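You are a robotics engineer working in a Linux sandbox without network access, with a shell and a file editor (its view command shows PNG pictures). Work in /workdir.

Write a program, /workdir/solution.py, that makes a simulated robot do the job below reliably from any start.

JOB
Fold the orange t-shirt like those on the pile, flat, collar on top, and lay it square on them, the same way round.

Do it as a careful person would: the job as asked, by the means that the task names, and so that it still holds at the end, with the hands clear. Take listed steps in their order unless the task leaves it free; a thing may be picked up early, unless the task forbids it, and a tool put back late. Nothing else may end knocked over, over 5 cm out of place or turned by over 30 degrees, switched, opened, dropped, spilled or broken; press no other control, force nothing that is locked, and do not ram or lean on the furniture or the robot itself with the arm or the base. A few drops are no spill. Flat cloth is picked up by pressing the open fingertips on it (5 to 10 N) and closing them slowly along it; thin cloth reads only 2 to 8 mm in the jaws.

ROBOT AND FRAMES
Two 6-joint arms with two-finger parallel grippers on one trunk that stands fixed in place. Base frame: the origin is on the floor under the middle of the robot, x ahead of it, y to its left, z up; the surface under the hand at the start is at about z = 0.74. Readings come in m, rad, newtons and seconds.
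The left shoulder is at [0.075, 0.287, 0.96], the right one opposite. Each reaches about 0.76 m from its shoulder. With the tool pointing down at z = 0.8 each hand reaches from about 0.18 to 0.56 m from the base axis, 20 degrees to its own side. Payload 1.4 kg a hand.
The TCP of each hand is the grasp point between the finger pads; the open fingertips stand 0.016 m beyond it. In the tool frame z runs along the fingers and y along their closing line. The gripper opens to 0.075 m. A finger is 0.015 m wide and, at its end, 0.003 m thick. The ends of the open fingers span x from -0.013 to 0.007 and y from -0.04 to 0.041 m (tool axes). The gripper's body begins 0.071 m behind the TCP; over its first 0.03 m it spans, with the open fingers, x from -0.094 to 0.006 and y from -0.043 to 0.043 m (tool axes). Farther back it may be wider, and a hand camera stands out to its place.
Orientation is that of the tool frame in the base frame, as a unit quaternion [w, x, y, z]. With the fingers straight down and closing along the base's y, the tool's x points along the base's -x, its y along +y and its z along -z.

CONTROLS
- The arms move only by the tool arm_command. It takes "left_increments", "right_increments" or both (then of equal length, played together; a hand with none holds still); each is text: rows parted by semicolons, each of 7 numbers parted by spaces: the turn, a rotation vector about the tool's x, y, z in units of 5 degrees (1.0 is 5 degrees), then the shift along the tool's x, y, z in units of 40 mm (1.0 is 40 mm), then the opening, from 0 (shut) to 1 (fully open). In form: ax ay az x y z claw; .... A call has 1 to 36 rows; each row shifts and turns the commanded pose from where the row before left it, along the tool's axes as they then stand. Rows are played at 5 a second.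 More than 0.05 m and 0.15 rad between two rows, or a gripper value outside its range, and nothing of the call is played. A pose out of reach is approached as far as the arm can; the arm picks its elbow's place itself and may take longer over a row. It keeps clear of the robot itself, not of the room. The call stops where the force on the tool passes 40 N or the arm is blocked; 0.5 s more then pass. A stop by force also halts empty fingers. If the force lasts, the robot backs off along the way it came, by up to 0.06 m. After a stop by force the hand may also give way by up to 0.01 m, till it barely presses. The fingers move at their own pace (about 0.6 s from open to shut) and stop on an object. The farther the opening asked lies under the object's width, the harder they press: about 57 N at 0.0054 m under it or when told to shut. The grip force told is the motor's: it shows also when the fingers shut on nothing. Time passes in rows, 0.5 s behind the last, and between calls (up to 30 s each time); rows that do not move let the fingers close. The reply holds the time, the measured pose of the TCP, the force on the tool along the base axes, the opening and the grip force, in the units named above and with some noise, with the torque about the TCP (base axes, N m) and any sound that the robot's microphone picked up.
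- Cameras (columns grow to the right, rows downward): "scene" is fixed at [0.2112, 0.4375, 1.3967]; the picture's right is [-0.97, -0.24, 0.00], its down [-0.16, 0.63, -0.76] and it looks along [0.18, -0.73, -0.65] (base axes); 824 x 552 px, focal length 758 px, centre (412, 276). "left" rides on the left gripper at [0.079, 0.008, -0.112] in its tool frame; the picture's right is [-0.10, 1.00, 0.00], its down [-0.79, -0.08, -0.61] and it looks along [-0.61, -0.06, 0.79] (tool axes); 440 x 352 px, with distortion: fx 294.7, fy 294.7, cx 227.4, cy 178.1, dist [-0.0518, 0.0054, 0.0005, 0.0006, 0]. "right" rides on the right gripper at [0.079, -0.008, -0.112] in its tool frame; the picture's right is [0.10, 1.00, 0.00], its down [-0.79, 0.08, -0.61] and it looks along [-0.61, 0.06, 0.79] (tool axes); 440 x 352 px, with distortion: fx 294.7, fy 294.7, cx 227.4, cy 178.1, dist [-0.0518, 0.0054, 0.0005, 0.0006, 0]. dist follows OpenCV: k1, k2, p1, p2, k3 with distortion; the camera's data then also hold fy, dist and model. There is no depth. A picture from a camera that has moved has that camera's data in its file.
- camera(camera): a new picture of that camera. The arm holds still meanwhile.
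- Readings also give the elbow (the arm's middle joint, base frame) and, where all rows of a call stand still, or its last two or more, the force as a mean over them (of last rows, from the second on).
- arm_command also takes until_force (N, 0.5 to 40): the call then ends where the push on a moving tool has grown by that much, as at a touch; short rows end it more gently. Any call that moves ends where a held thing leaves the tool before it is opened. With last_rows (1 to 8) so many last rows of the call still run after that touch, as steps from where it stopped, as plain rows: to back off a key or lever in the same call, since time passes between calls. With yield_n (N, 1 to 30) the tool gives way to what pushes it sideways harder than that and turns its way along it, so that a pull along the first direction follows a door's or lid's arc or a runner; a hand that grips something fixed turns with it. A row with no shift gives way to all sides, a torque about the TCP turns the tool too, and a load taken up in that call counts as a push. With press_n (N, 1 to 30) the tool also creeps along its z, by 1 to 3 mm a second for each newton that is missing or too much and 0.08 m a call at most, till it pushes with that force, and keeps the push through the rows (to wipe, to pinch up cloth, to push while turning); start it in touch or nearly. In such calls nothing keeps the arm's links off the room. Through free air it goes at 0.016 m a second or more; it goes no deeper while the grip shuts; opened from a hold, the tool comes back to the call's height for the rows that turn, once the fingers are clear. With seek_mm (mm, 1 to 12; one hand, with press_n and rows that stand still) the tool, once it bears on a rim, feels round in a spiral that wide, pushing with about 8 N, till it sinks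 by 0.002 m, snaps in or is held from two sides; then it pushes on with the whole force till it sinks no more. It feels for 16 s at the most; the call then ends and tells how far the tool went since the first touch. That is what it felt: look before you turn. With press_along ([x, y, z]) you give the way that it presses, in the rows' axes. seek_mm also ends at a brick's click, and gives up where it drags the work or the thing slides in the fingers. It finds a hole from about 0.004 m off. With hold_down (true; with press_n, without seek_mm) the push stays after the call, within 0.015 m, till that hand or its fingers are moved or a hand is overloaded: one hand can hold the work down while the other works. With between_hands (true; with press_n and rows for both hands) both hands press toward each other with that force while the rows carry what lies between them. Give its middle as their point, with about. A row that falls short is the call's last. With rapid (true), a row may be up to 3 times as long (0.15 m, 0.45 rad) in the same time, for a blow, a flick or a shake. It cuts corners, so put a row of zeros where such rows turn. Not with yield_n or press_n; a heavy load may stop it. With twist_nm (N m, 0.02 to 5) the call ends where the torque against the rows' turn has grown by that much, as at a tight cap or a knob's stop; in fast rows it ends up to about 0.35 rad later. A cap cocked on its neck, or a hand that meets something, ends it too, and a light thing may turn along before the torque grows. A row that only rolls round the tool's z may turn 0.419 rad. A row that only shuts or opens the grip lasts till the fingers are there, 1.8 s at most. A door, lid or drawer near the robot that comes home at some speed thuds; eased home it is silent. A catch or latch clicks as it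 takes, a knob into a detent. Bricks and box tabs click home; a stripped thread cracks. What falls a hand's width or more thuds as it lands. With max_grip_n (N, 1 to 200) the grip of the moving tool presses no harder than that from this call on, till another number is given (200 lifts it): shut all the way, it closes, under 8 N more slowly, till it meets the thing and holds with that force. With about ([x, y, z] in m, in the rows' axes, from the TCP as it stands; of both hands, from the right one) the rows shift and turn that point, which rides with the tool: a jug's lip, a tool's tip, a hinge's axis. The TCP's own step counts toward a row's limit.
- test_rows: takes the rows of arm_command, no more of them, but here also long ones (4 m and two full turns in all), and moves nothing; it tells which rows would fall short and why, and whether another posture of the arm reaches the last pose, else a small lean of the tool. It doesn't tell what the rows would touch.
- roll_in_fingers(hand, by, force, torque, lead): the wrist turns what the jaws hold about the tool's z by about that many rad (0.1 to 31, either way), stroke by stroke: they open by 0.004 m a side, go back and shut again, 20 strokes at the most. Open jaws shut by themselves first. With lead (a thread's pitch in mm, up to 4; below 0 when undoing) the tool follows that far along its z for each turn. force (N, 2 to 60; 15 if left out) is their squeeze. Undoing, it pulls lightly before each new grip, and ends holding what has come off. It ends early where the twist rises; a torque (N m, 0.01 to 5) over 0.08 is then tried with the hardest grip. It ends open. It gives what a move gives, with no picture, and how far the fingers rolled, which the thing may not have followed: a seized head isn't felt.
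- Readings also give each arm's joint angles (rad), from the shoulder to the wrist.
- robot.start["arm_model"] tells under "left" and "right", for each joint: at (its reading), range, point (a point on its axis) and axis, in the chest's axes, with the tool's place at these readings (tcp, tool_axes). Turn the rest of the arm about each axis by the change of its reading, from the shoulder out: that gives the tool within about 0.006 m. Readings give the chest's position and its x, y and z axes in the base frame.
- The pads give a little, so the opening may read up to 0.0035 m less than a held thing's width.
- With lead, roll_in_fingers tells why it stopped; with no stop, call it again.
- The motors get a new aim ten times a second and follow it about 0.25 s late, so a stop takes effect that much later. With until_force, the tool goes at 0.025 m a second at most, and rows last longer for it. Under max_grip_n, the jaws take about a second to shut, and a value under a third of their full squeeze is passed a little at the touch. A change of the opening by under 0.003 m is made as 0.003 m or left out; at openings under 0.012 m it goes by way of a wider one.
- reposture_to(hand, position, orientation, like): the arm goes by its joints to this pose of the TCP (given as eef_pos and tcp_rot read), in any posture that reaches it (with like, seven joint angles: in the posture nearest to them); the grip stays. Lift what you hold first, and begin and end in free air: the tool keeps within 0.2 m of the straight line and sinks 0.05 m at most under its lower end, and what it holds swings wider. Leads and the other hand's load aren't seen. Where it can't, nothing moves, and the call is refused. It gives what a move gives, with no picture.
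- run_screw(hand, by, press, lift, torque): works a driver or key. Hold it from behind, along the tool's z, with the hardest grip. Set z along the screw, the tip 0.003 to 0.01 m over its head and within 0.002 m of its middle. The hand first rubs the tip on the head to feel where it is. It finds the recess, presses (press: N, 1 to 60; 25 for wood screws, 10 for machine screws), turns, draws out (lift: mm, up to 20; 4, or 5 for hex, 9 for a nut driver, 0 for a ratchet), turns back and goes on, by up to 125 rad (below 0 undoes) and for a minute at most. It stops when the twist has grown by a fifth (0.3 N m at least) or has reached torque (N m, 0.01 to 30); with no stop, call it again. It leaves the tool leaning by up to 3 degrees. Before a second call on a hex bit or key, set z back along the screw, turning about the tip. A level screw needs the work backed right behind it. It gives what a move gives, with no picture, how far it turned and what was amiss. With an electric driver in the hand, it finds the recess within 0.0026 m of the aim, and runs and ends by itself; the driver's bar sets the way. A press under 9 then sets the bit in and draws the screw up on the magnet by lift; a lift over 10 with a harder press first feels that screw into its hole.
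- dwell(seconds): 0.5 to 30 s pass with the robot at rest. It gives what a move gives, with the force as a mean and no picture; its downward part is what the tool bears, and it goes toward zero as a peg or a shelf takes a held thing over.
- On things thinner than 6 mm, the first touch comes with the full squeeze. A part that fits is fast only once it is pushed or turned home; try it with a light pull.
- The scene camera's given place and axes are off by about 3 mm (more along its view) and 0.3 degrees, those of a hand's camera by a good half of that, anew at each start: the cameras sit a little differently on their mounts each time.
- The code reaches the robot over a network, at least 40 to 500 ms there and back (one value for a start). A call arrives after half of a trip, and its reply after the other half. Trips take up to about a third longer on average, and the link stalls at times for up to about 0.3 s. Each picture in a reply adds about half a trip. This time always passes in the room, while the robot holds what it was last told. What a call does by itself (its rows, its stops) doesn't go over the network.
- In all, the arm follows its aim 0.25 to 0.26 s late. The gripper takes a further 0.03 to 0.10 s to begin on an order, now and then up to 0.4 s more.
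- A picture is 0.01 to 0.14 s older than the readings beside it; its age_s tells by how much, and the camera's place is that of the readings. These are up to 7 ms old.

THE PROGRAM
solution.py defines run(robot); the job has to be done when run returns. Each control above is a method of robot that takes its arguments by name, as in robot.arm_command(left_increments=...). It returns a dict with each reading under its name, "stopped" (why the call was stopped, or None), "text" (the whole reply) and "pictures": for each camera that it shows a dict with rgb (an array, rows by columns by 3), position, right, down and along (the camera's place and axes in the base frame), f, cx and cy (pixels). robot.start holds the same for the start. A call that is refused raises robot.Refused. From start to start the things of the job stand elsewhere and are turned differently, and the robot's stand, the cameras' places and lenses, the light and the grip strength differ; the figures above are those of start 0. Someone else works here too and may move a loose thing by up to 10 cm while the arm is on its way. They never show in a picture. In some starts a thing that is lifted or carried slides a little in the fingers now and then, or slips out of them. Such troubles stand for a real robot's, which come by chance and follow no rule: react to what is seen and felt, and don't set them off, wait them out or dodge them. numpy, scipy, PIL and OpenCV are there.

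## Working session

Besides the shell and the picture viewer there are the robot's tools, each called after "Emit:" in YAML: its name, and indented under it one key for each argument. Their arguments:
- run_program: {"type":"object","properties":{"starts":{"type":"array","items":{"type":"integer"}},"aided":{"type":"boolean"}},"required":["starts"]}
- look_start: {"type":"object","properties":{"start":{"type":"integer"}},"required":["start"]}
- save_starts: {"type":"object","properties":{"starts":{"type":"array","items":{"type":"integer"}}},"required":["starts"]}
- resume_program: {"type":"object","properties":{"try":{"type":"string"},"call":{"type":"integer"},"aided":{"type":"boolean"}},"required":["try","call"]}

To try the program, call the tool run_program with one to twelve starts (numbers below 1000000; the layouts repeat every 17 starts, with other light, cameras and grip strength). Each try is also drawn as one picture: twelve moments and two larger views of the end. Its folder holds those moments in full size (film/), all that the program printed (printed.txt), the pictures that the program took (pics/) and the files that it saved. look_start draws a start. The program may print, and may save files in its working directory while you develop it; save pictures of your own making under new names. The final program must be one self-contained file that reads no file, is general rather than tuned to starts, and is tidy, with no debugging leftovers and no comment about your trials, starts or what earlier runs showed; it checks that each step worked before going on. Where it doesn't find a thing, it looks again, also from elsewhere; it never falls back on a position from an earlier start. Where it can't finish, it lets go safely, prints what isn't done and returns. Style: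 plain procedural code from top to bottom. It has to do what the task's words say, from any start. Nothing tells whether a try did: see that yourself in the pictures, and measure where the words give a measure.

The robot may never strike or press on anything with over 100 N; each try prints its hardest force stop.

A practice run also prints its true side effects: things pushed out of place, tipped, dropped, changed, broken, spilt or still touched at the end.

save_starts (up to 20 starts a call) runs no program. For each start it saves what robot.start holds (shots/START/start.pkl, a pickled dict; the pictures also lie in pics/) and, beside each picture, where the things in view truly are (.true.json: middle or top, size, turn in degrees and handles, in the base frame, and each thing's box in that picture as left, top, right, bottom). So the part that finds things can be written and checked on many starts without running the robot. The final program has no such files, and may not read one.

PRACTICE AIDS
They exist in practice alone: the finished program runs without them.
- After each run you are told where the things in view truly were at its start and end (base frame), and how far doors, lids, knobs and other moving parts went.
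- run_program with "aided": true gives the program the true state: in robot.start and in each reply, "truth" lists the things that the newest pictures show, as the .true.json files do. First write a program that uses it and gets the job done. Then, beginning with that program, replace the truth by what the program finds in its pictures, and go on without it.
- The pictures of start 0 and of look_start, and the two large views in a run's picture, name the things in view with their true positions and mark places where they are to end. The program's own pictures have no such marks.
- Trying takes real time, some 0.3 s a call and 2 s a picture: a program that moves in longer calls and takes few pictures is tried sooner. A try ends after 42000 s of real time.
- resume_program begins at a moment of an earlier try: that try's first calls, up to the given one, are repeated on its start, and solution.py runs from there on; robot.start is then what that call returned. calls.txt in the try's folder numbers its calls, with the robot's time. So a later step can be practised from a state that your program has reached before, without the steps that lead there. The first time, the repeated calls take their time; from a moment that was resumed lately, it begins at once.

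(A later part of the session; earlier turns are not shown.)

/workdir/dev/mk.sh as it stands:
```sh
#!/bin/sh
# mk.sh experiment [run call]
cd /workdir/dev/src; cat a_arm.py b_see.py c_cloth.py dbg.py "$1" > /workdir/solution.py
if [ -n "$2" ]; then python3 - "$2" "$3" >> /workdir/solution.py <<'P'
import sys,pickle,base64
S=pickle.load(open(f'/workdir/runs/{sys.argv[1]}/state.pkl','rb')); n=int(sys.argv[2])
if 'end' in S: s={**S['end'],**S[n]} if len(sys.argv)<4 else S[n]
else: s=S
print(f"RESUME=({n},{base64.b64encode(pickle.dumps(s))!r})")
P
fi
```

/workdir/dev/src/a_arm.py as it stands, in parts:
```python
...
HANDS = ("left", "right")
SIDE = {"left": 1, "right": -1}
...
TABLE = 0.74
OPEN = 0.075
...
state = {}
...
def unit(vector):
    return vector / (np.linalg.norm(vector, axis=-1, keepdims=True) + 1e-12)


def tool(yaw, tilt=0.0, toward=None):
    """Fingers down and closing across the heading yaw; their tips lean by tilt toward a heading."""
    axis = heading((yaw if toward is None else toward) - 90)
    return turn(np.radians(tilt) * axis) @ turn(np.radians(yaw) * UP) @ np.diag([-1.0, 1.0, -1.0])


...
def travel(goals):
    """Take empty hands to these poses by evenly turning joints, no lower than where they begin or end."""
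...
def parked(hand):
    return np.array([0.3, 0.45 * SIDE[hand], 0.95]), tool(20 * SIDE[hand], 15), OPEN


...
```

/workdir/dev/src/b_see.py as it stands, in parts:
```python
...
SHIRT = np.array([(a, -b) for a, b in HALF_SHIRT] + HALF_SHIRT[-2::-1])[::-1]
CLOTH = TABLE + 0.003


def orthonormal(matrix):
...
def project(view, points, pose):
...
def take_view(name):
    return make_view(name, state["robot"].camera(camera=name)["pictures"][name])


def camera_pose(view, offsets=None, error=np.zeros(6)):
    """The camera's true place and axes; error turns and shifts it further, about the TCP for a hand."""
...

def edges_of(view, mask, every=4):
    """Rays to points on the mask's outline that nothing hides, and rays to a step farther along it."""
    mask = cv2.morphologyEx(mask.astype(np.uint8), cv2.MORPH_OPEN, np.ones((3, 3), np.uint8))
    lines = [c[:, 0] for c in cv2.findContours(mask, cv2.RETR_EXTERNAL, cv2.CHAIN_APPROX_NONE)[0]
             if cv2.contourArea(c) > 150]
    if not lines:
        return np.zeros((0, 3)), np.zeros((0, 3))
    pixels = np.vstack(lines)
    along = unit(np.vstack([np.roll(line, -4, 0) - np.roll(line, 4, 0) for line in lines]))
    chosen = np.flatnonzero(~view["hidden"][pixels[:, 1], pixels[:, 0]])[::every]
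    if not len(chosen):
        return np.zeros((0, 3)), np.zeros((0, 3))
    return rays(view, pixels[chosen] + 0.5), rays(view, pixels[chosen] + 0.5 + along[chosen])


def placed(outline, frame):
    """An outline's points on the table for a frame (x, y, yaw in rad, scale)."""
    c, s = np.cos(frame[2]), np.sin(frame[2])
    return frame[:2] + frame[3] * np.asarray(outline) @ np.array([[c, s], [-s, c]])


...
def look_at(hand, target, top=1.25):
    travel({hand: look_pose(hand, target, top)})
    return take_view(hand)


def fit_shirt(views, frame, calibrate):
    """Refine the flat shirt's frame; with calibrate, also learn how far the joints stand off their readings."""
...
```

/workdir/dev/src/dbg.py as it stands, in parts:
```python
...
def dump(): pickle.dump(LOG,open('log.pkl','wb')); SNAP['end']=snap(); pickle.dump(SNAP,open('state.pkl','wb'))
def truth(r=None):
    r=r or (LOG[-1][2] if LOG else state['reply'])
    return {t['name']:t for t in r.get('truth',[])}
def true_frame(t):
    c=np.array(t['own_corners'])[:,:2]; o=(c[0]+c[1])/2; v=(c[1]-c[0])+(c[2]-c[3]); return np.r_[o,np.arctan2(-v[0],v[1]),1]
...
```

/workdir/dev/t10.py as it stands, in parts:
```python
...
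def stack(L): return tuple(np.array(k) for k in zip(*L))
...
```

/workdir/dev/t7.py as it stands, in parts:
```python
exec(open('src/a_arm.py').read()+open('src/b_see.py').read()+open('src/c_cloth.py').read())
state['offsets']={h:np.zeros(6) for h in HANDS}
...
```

View /tmp/m.png

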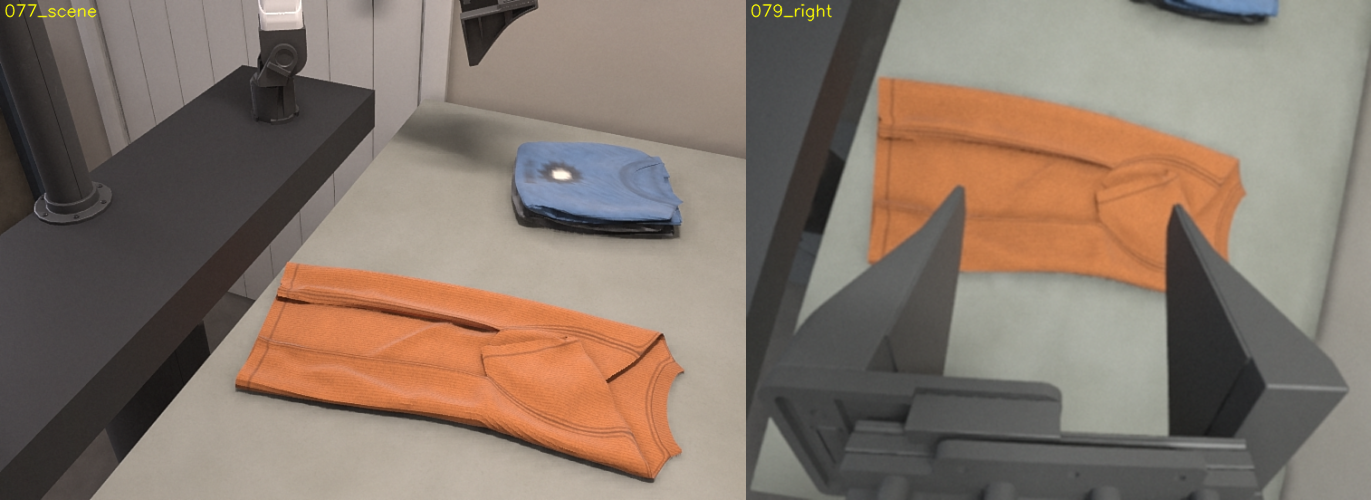

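View /tmp/all.png

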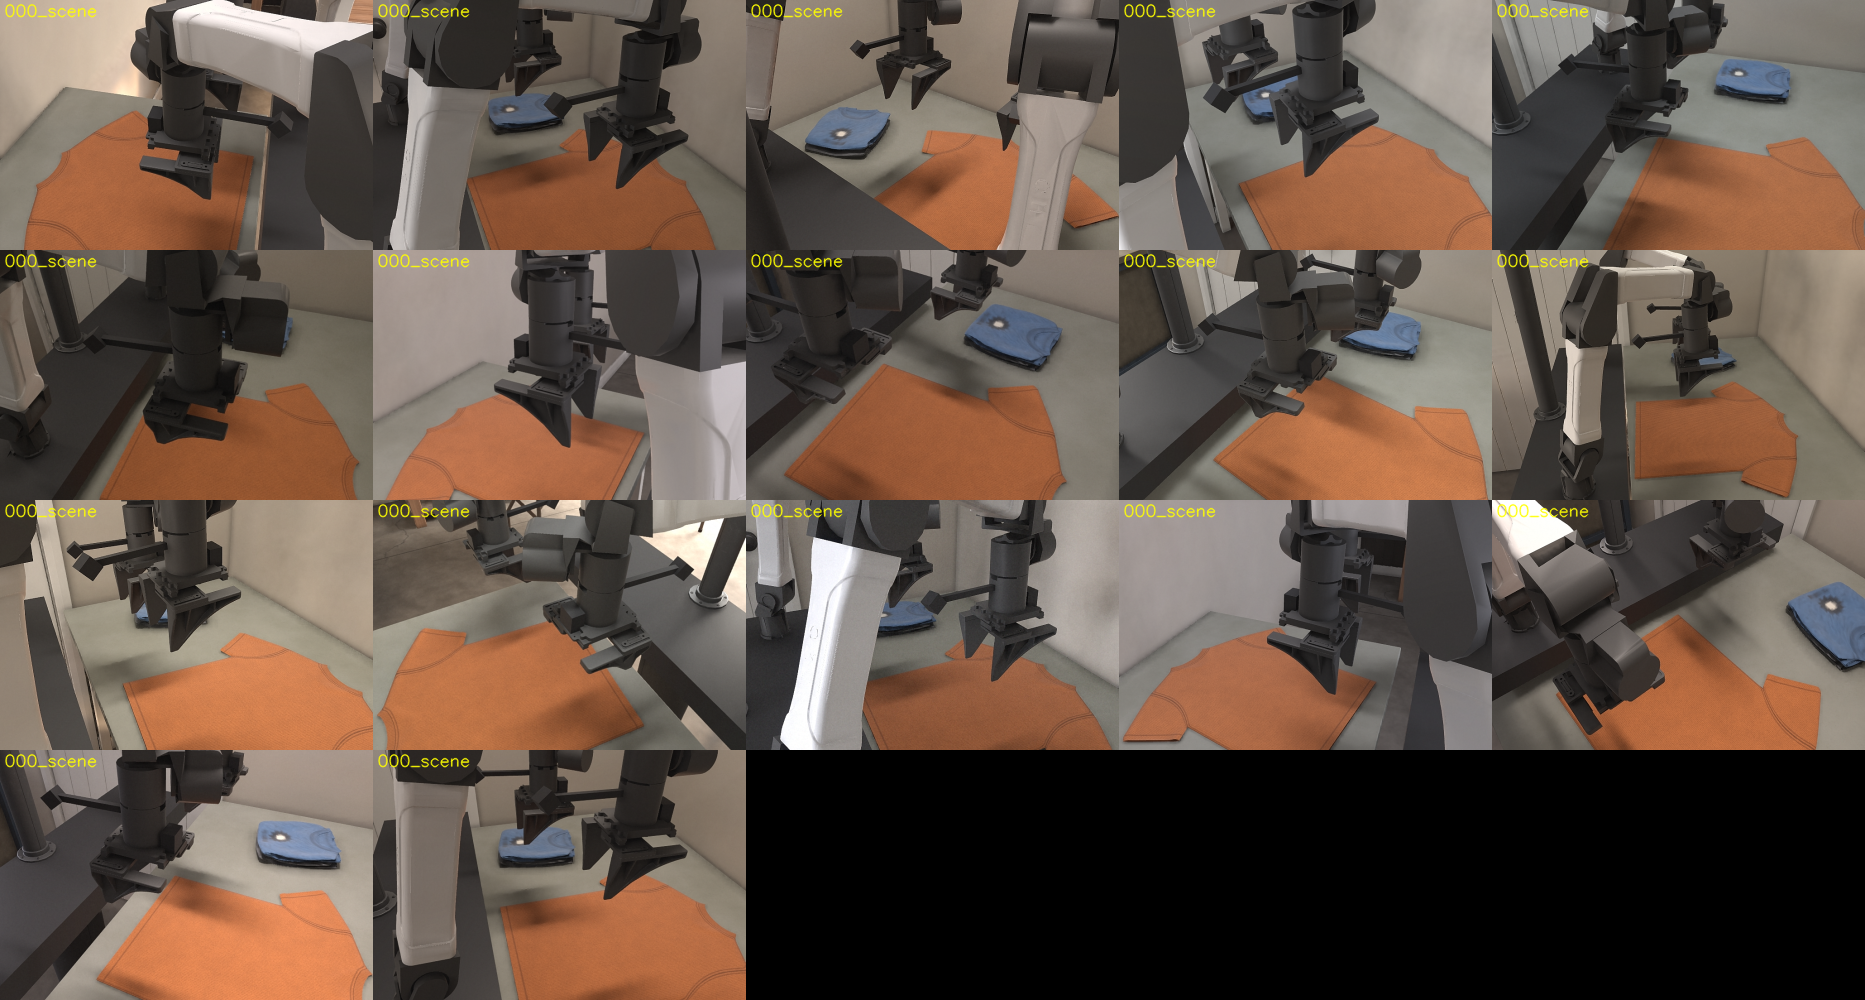

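```bash
cd /workdir/dev; python3 - <<'E'
s=open('src/b_see.py').read()
s=s.replace('''def edges_of(view''','''def blue(rgb):
    red, green, blue_ = np.moveaxis(cv2.GaussianBlur(rgb, (0, 0), 0.8) + 4.0, -1, 0)
    return (blue_ - red > 0.13 * (blue_ + red)) & (blue_ > 1.08 * green) & (blue_ > 45)


def votes_for(views, colour, height):
    """For each centimetre of the table, the share of the views that show the colour there, and how many show it at all."""
    points = np.concatenate([GRID, np.full((*GRID.shape[:2], 1), height)], -1)
    found, seen = np.zeros(GRID.shape[:2]), np.zeros(GRID.shape[:2])
    for view in views:
        pose = camera_pose(view)
        pixels = np.clip(project(view, points, pose), 0, np.array(view["hidden"].shape[::-1]) - 1).astype(int)
        where = pixels[..., 1], pixels[..., 0]
        shown = ~view["hidden"][where] & (unit(points - pose[0]) @ pose[1][:, 2] > 0.6)
        found, seen = found + (shown & colour(view["rgb"])[where]), seen + shown
    return found / np.maximum(seen, 1), seen


def search(views, colour, outline, height, yaws=range(-180, 180, 4)):
    """The frame at which the outline covers most of the colour, and the share of it that shows the colour."""
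    share, seen = votes_for(views, colour, height)
    votes = np.where(seen > 0, share - 0.3, 0)
    best = []
    for yaw in np.radians(yaws):
        stamp = np.zeros((121, 121))
        corners = placed(outline, np.array([60, 60, yaw, 100]))
        cv2.fillPoly(stamp, [np.round(corners[:, ::-1]).astype(np.int32)], 1)
        score = cv2.filter2D(votes, -1, stamp, borderType=cv2.BORDER_CONSTANT)
        at = np.unravel_index(score.argmax(), score.shape)
        best.append((score[at] / (0.7 * stamp.sum()), *GRID[at], yaw))
    match, *frame = max(best)
    return np.r_[frame, 1], match


def edges_of(view''',1)
s=s.replace('''CLOTH = TABLE + 0.003
''','''CLOTH = TABLE + 0.003
GRID = np.stack(np.meshgrid(np.arange(0, 1.001, 0.01), np.arange(-0.8, 0.801, 0.01), indexing="ij"), -1)
''')
open('src/b_see.py','w').write(s)
E
cat > src/x15.py <<'E'
def job():
    travel({h:parked(h) for h in HANDS})
    views=[take_view('scene')]
    for h in HANDS:
        views.append(look_at(h,np.array([0.45,-0.03])))
        travel({h:(np.array([0.27,0.07*SIDE[h],0.96]),tool(0),OPEN)}); views.append(take_view(h))
        travel({h:parked(h)})
    frame,match=search(views,orange,SHIRT,CLOTH); print('coarse',frame,match)
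    frame,miss=fit_shirt(views,frame,True); state['frame']=frame
    print('fine',frame,{h:np.degrees(o).round(1) for h,o in state['offsets'].items()},[round(float((k<0.004).mean()),2) for k in miss])
    print('true',true_frame(truth(state['robot'].start)['orange t-shirt']))
    views.append(look_at('left',np.array([0.43,0.4])))
    box=np.array([[-.122,-.107],[.122,-.107],[.122,.107],[-.122,.107]])
    P,match=search(views,blue,box,0.78,range(-45,45,3)); print('pile',P,match)
    views.append(look_at('left',P[:2],1.16))
    print([(k['name'],k['centre'],k['yaw']+90) for k in truth().values() if 'yaw' in k])
    travel({'left':parked('left')})
    pickle.dump(views,open('views.pkl','wb'))
E
./mk.sh x15.py && python3 fake.py 13 | cut -c1-160 | tail -12
```

```text
[7] travel t=11.4 w=0 n=10 l tip=[0.312 0.456 0.936] err=[-0. -0. -0.] F=[0. 0. 0.] gap=0.075 gf=0
[8] travel<look_at t=14.7 w=0 n=13 r tip=[ 0.411 -0.111  1.095] err=[-0.  0.  0.] F=[ 1. -0. -0.] gap=0.075 gf=0
[9] look_at camera {'camera': 'right'} w=0
[10] travel t=18.0 w=0 n=13 r tip=[ 0.278 -0.066  0.945] err=[0. 0. 0.] F=[ 1. -0. -0.] gap=0.075 gf=0
[11]  camera {'camera': 'right'} w=0
[12] travel t=20.7 w=0 n=10 r tip=[ 0.312 -0.456  0.936] err=[ 0.  0. -0.] F=[ 1. -0. -0.] gap=0.075 gf=0
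coarse [ 0.28   -0.1    -0.1396  1.    ] 0.8986611593790058
fine [ 0.2874 -0.0865 -0.1867  0.9974] {'left': array([ 0. ,  0.4, -0.3,  0.1, -0. , -0. ]), 'right': array([-0. ,  0.5, -0.3,  0. , -0. , -0.1])} [1.0, 0.99, 0
true [ 0.287  -0.0865 -0.1871  1.    ]
[13] travel<look_at t=25.0 w=1 n=18 l tip=[0.369 0.381 1.087] err=[-0. -0. -0.] F=[0. 0. 0.] gap=0.075 gf=0
[14] look_at camera {'camera': 'left'} w=1
pile [0.85   0.64   0.6283 1.    ] 2.8123060513247053e-16Traceback (most recent call last):
  File "/workdir/dev/fake.py", line 35, in <module>
    G['run'](f)
    ~~~~~~~~^^^
  File "/workdir/solution.py", line 729, in run
    try: job()
         ~~~^^
  File "/workdir/solution.py", line 747, in job
    views.append(look_at('left',P[:2],1.16))
                 ~~~~~~~^^^^^^^^^^^^^^^^^^^
  File "/workdir/solution.py", line 492, in look_at
    travel({hand: look_pose(hand, target, top)})
                  ~~~~~~~~~^^^^^^^^^^^^^^^^^^^
  File "/workdir/solution.py", line 486, in look_pose
    raise Trouble(f"the {hand} hand cannot look at {np.round(target, 2)}")
<run_path>.Trouble: the left hand cannot look at [0.85 0.64]
```

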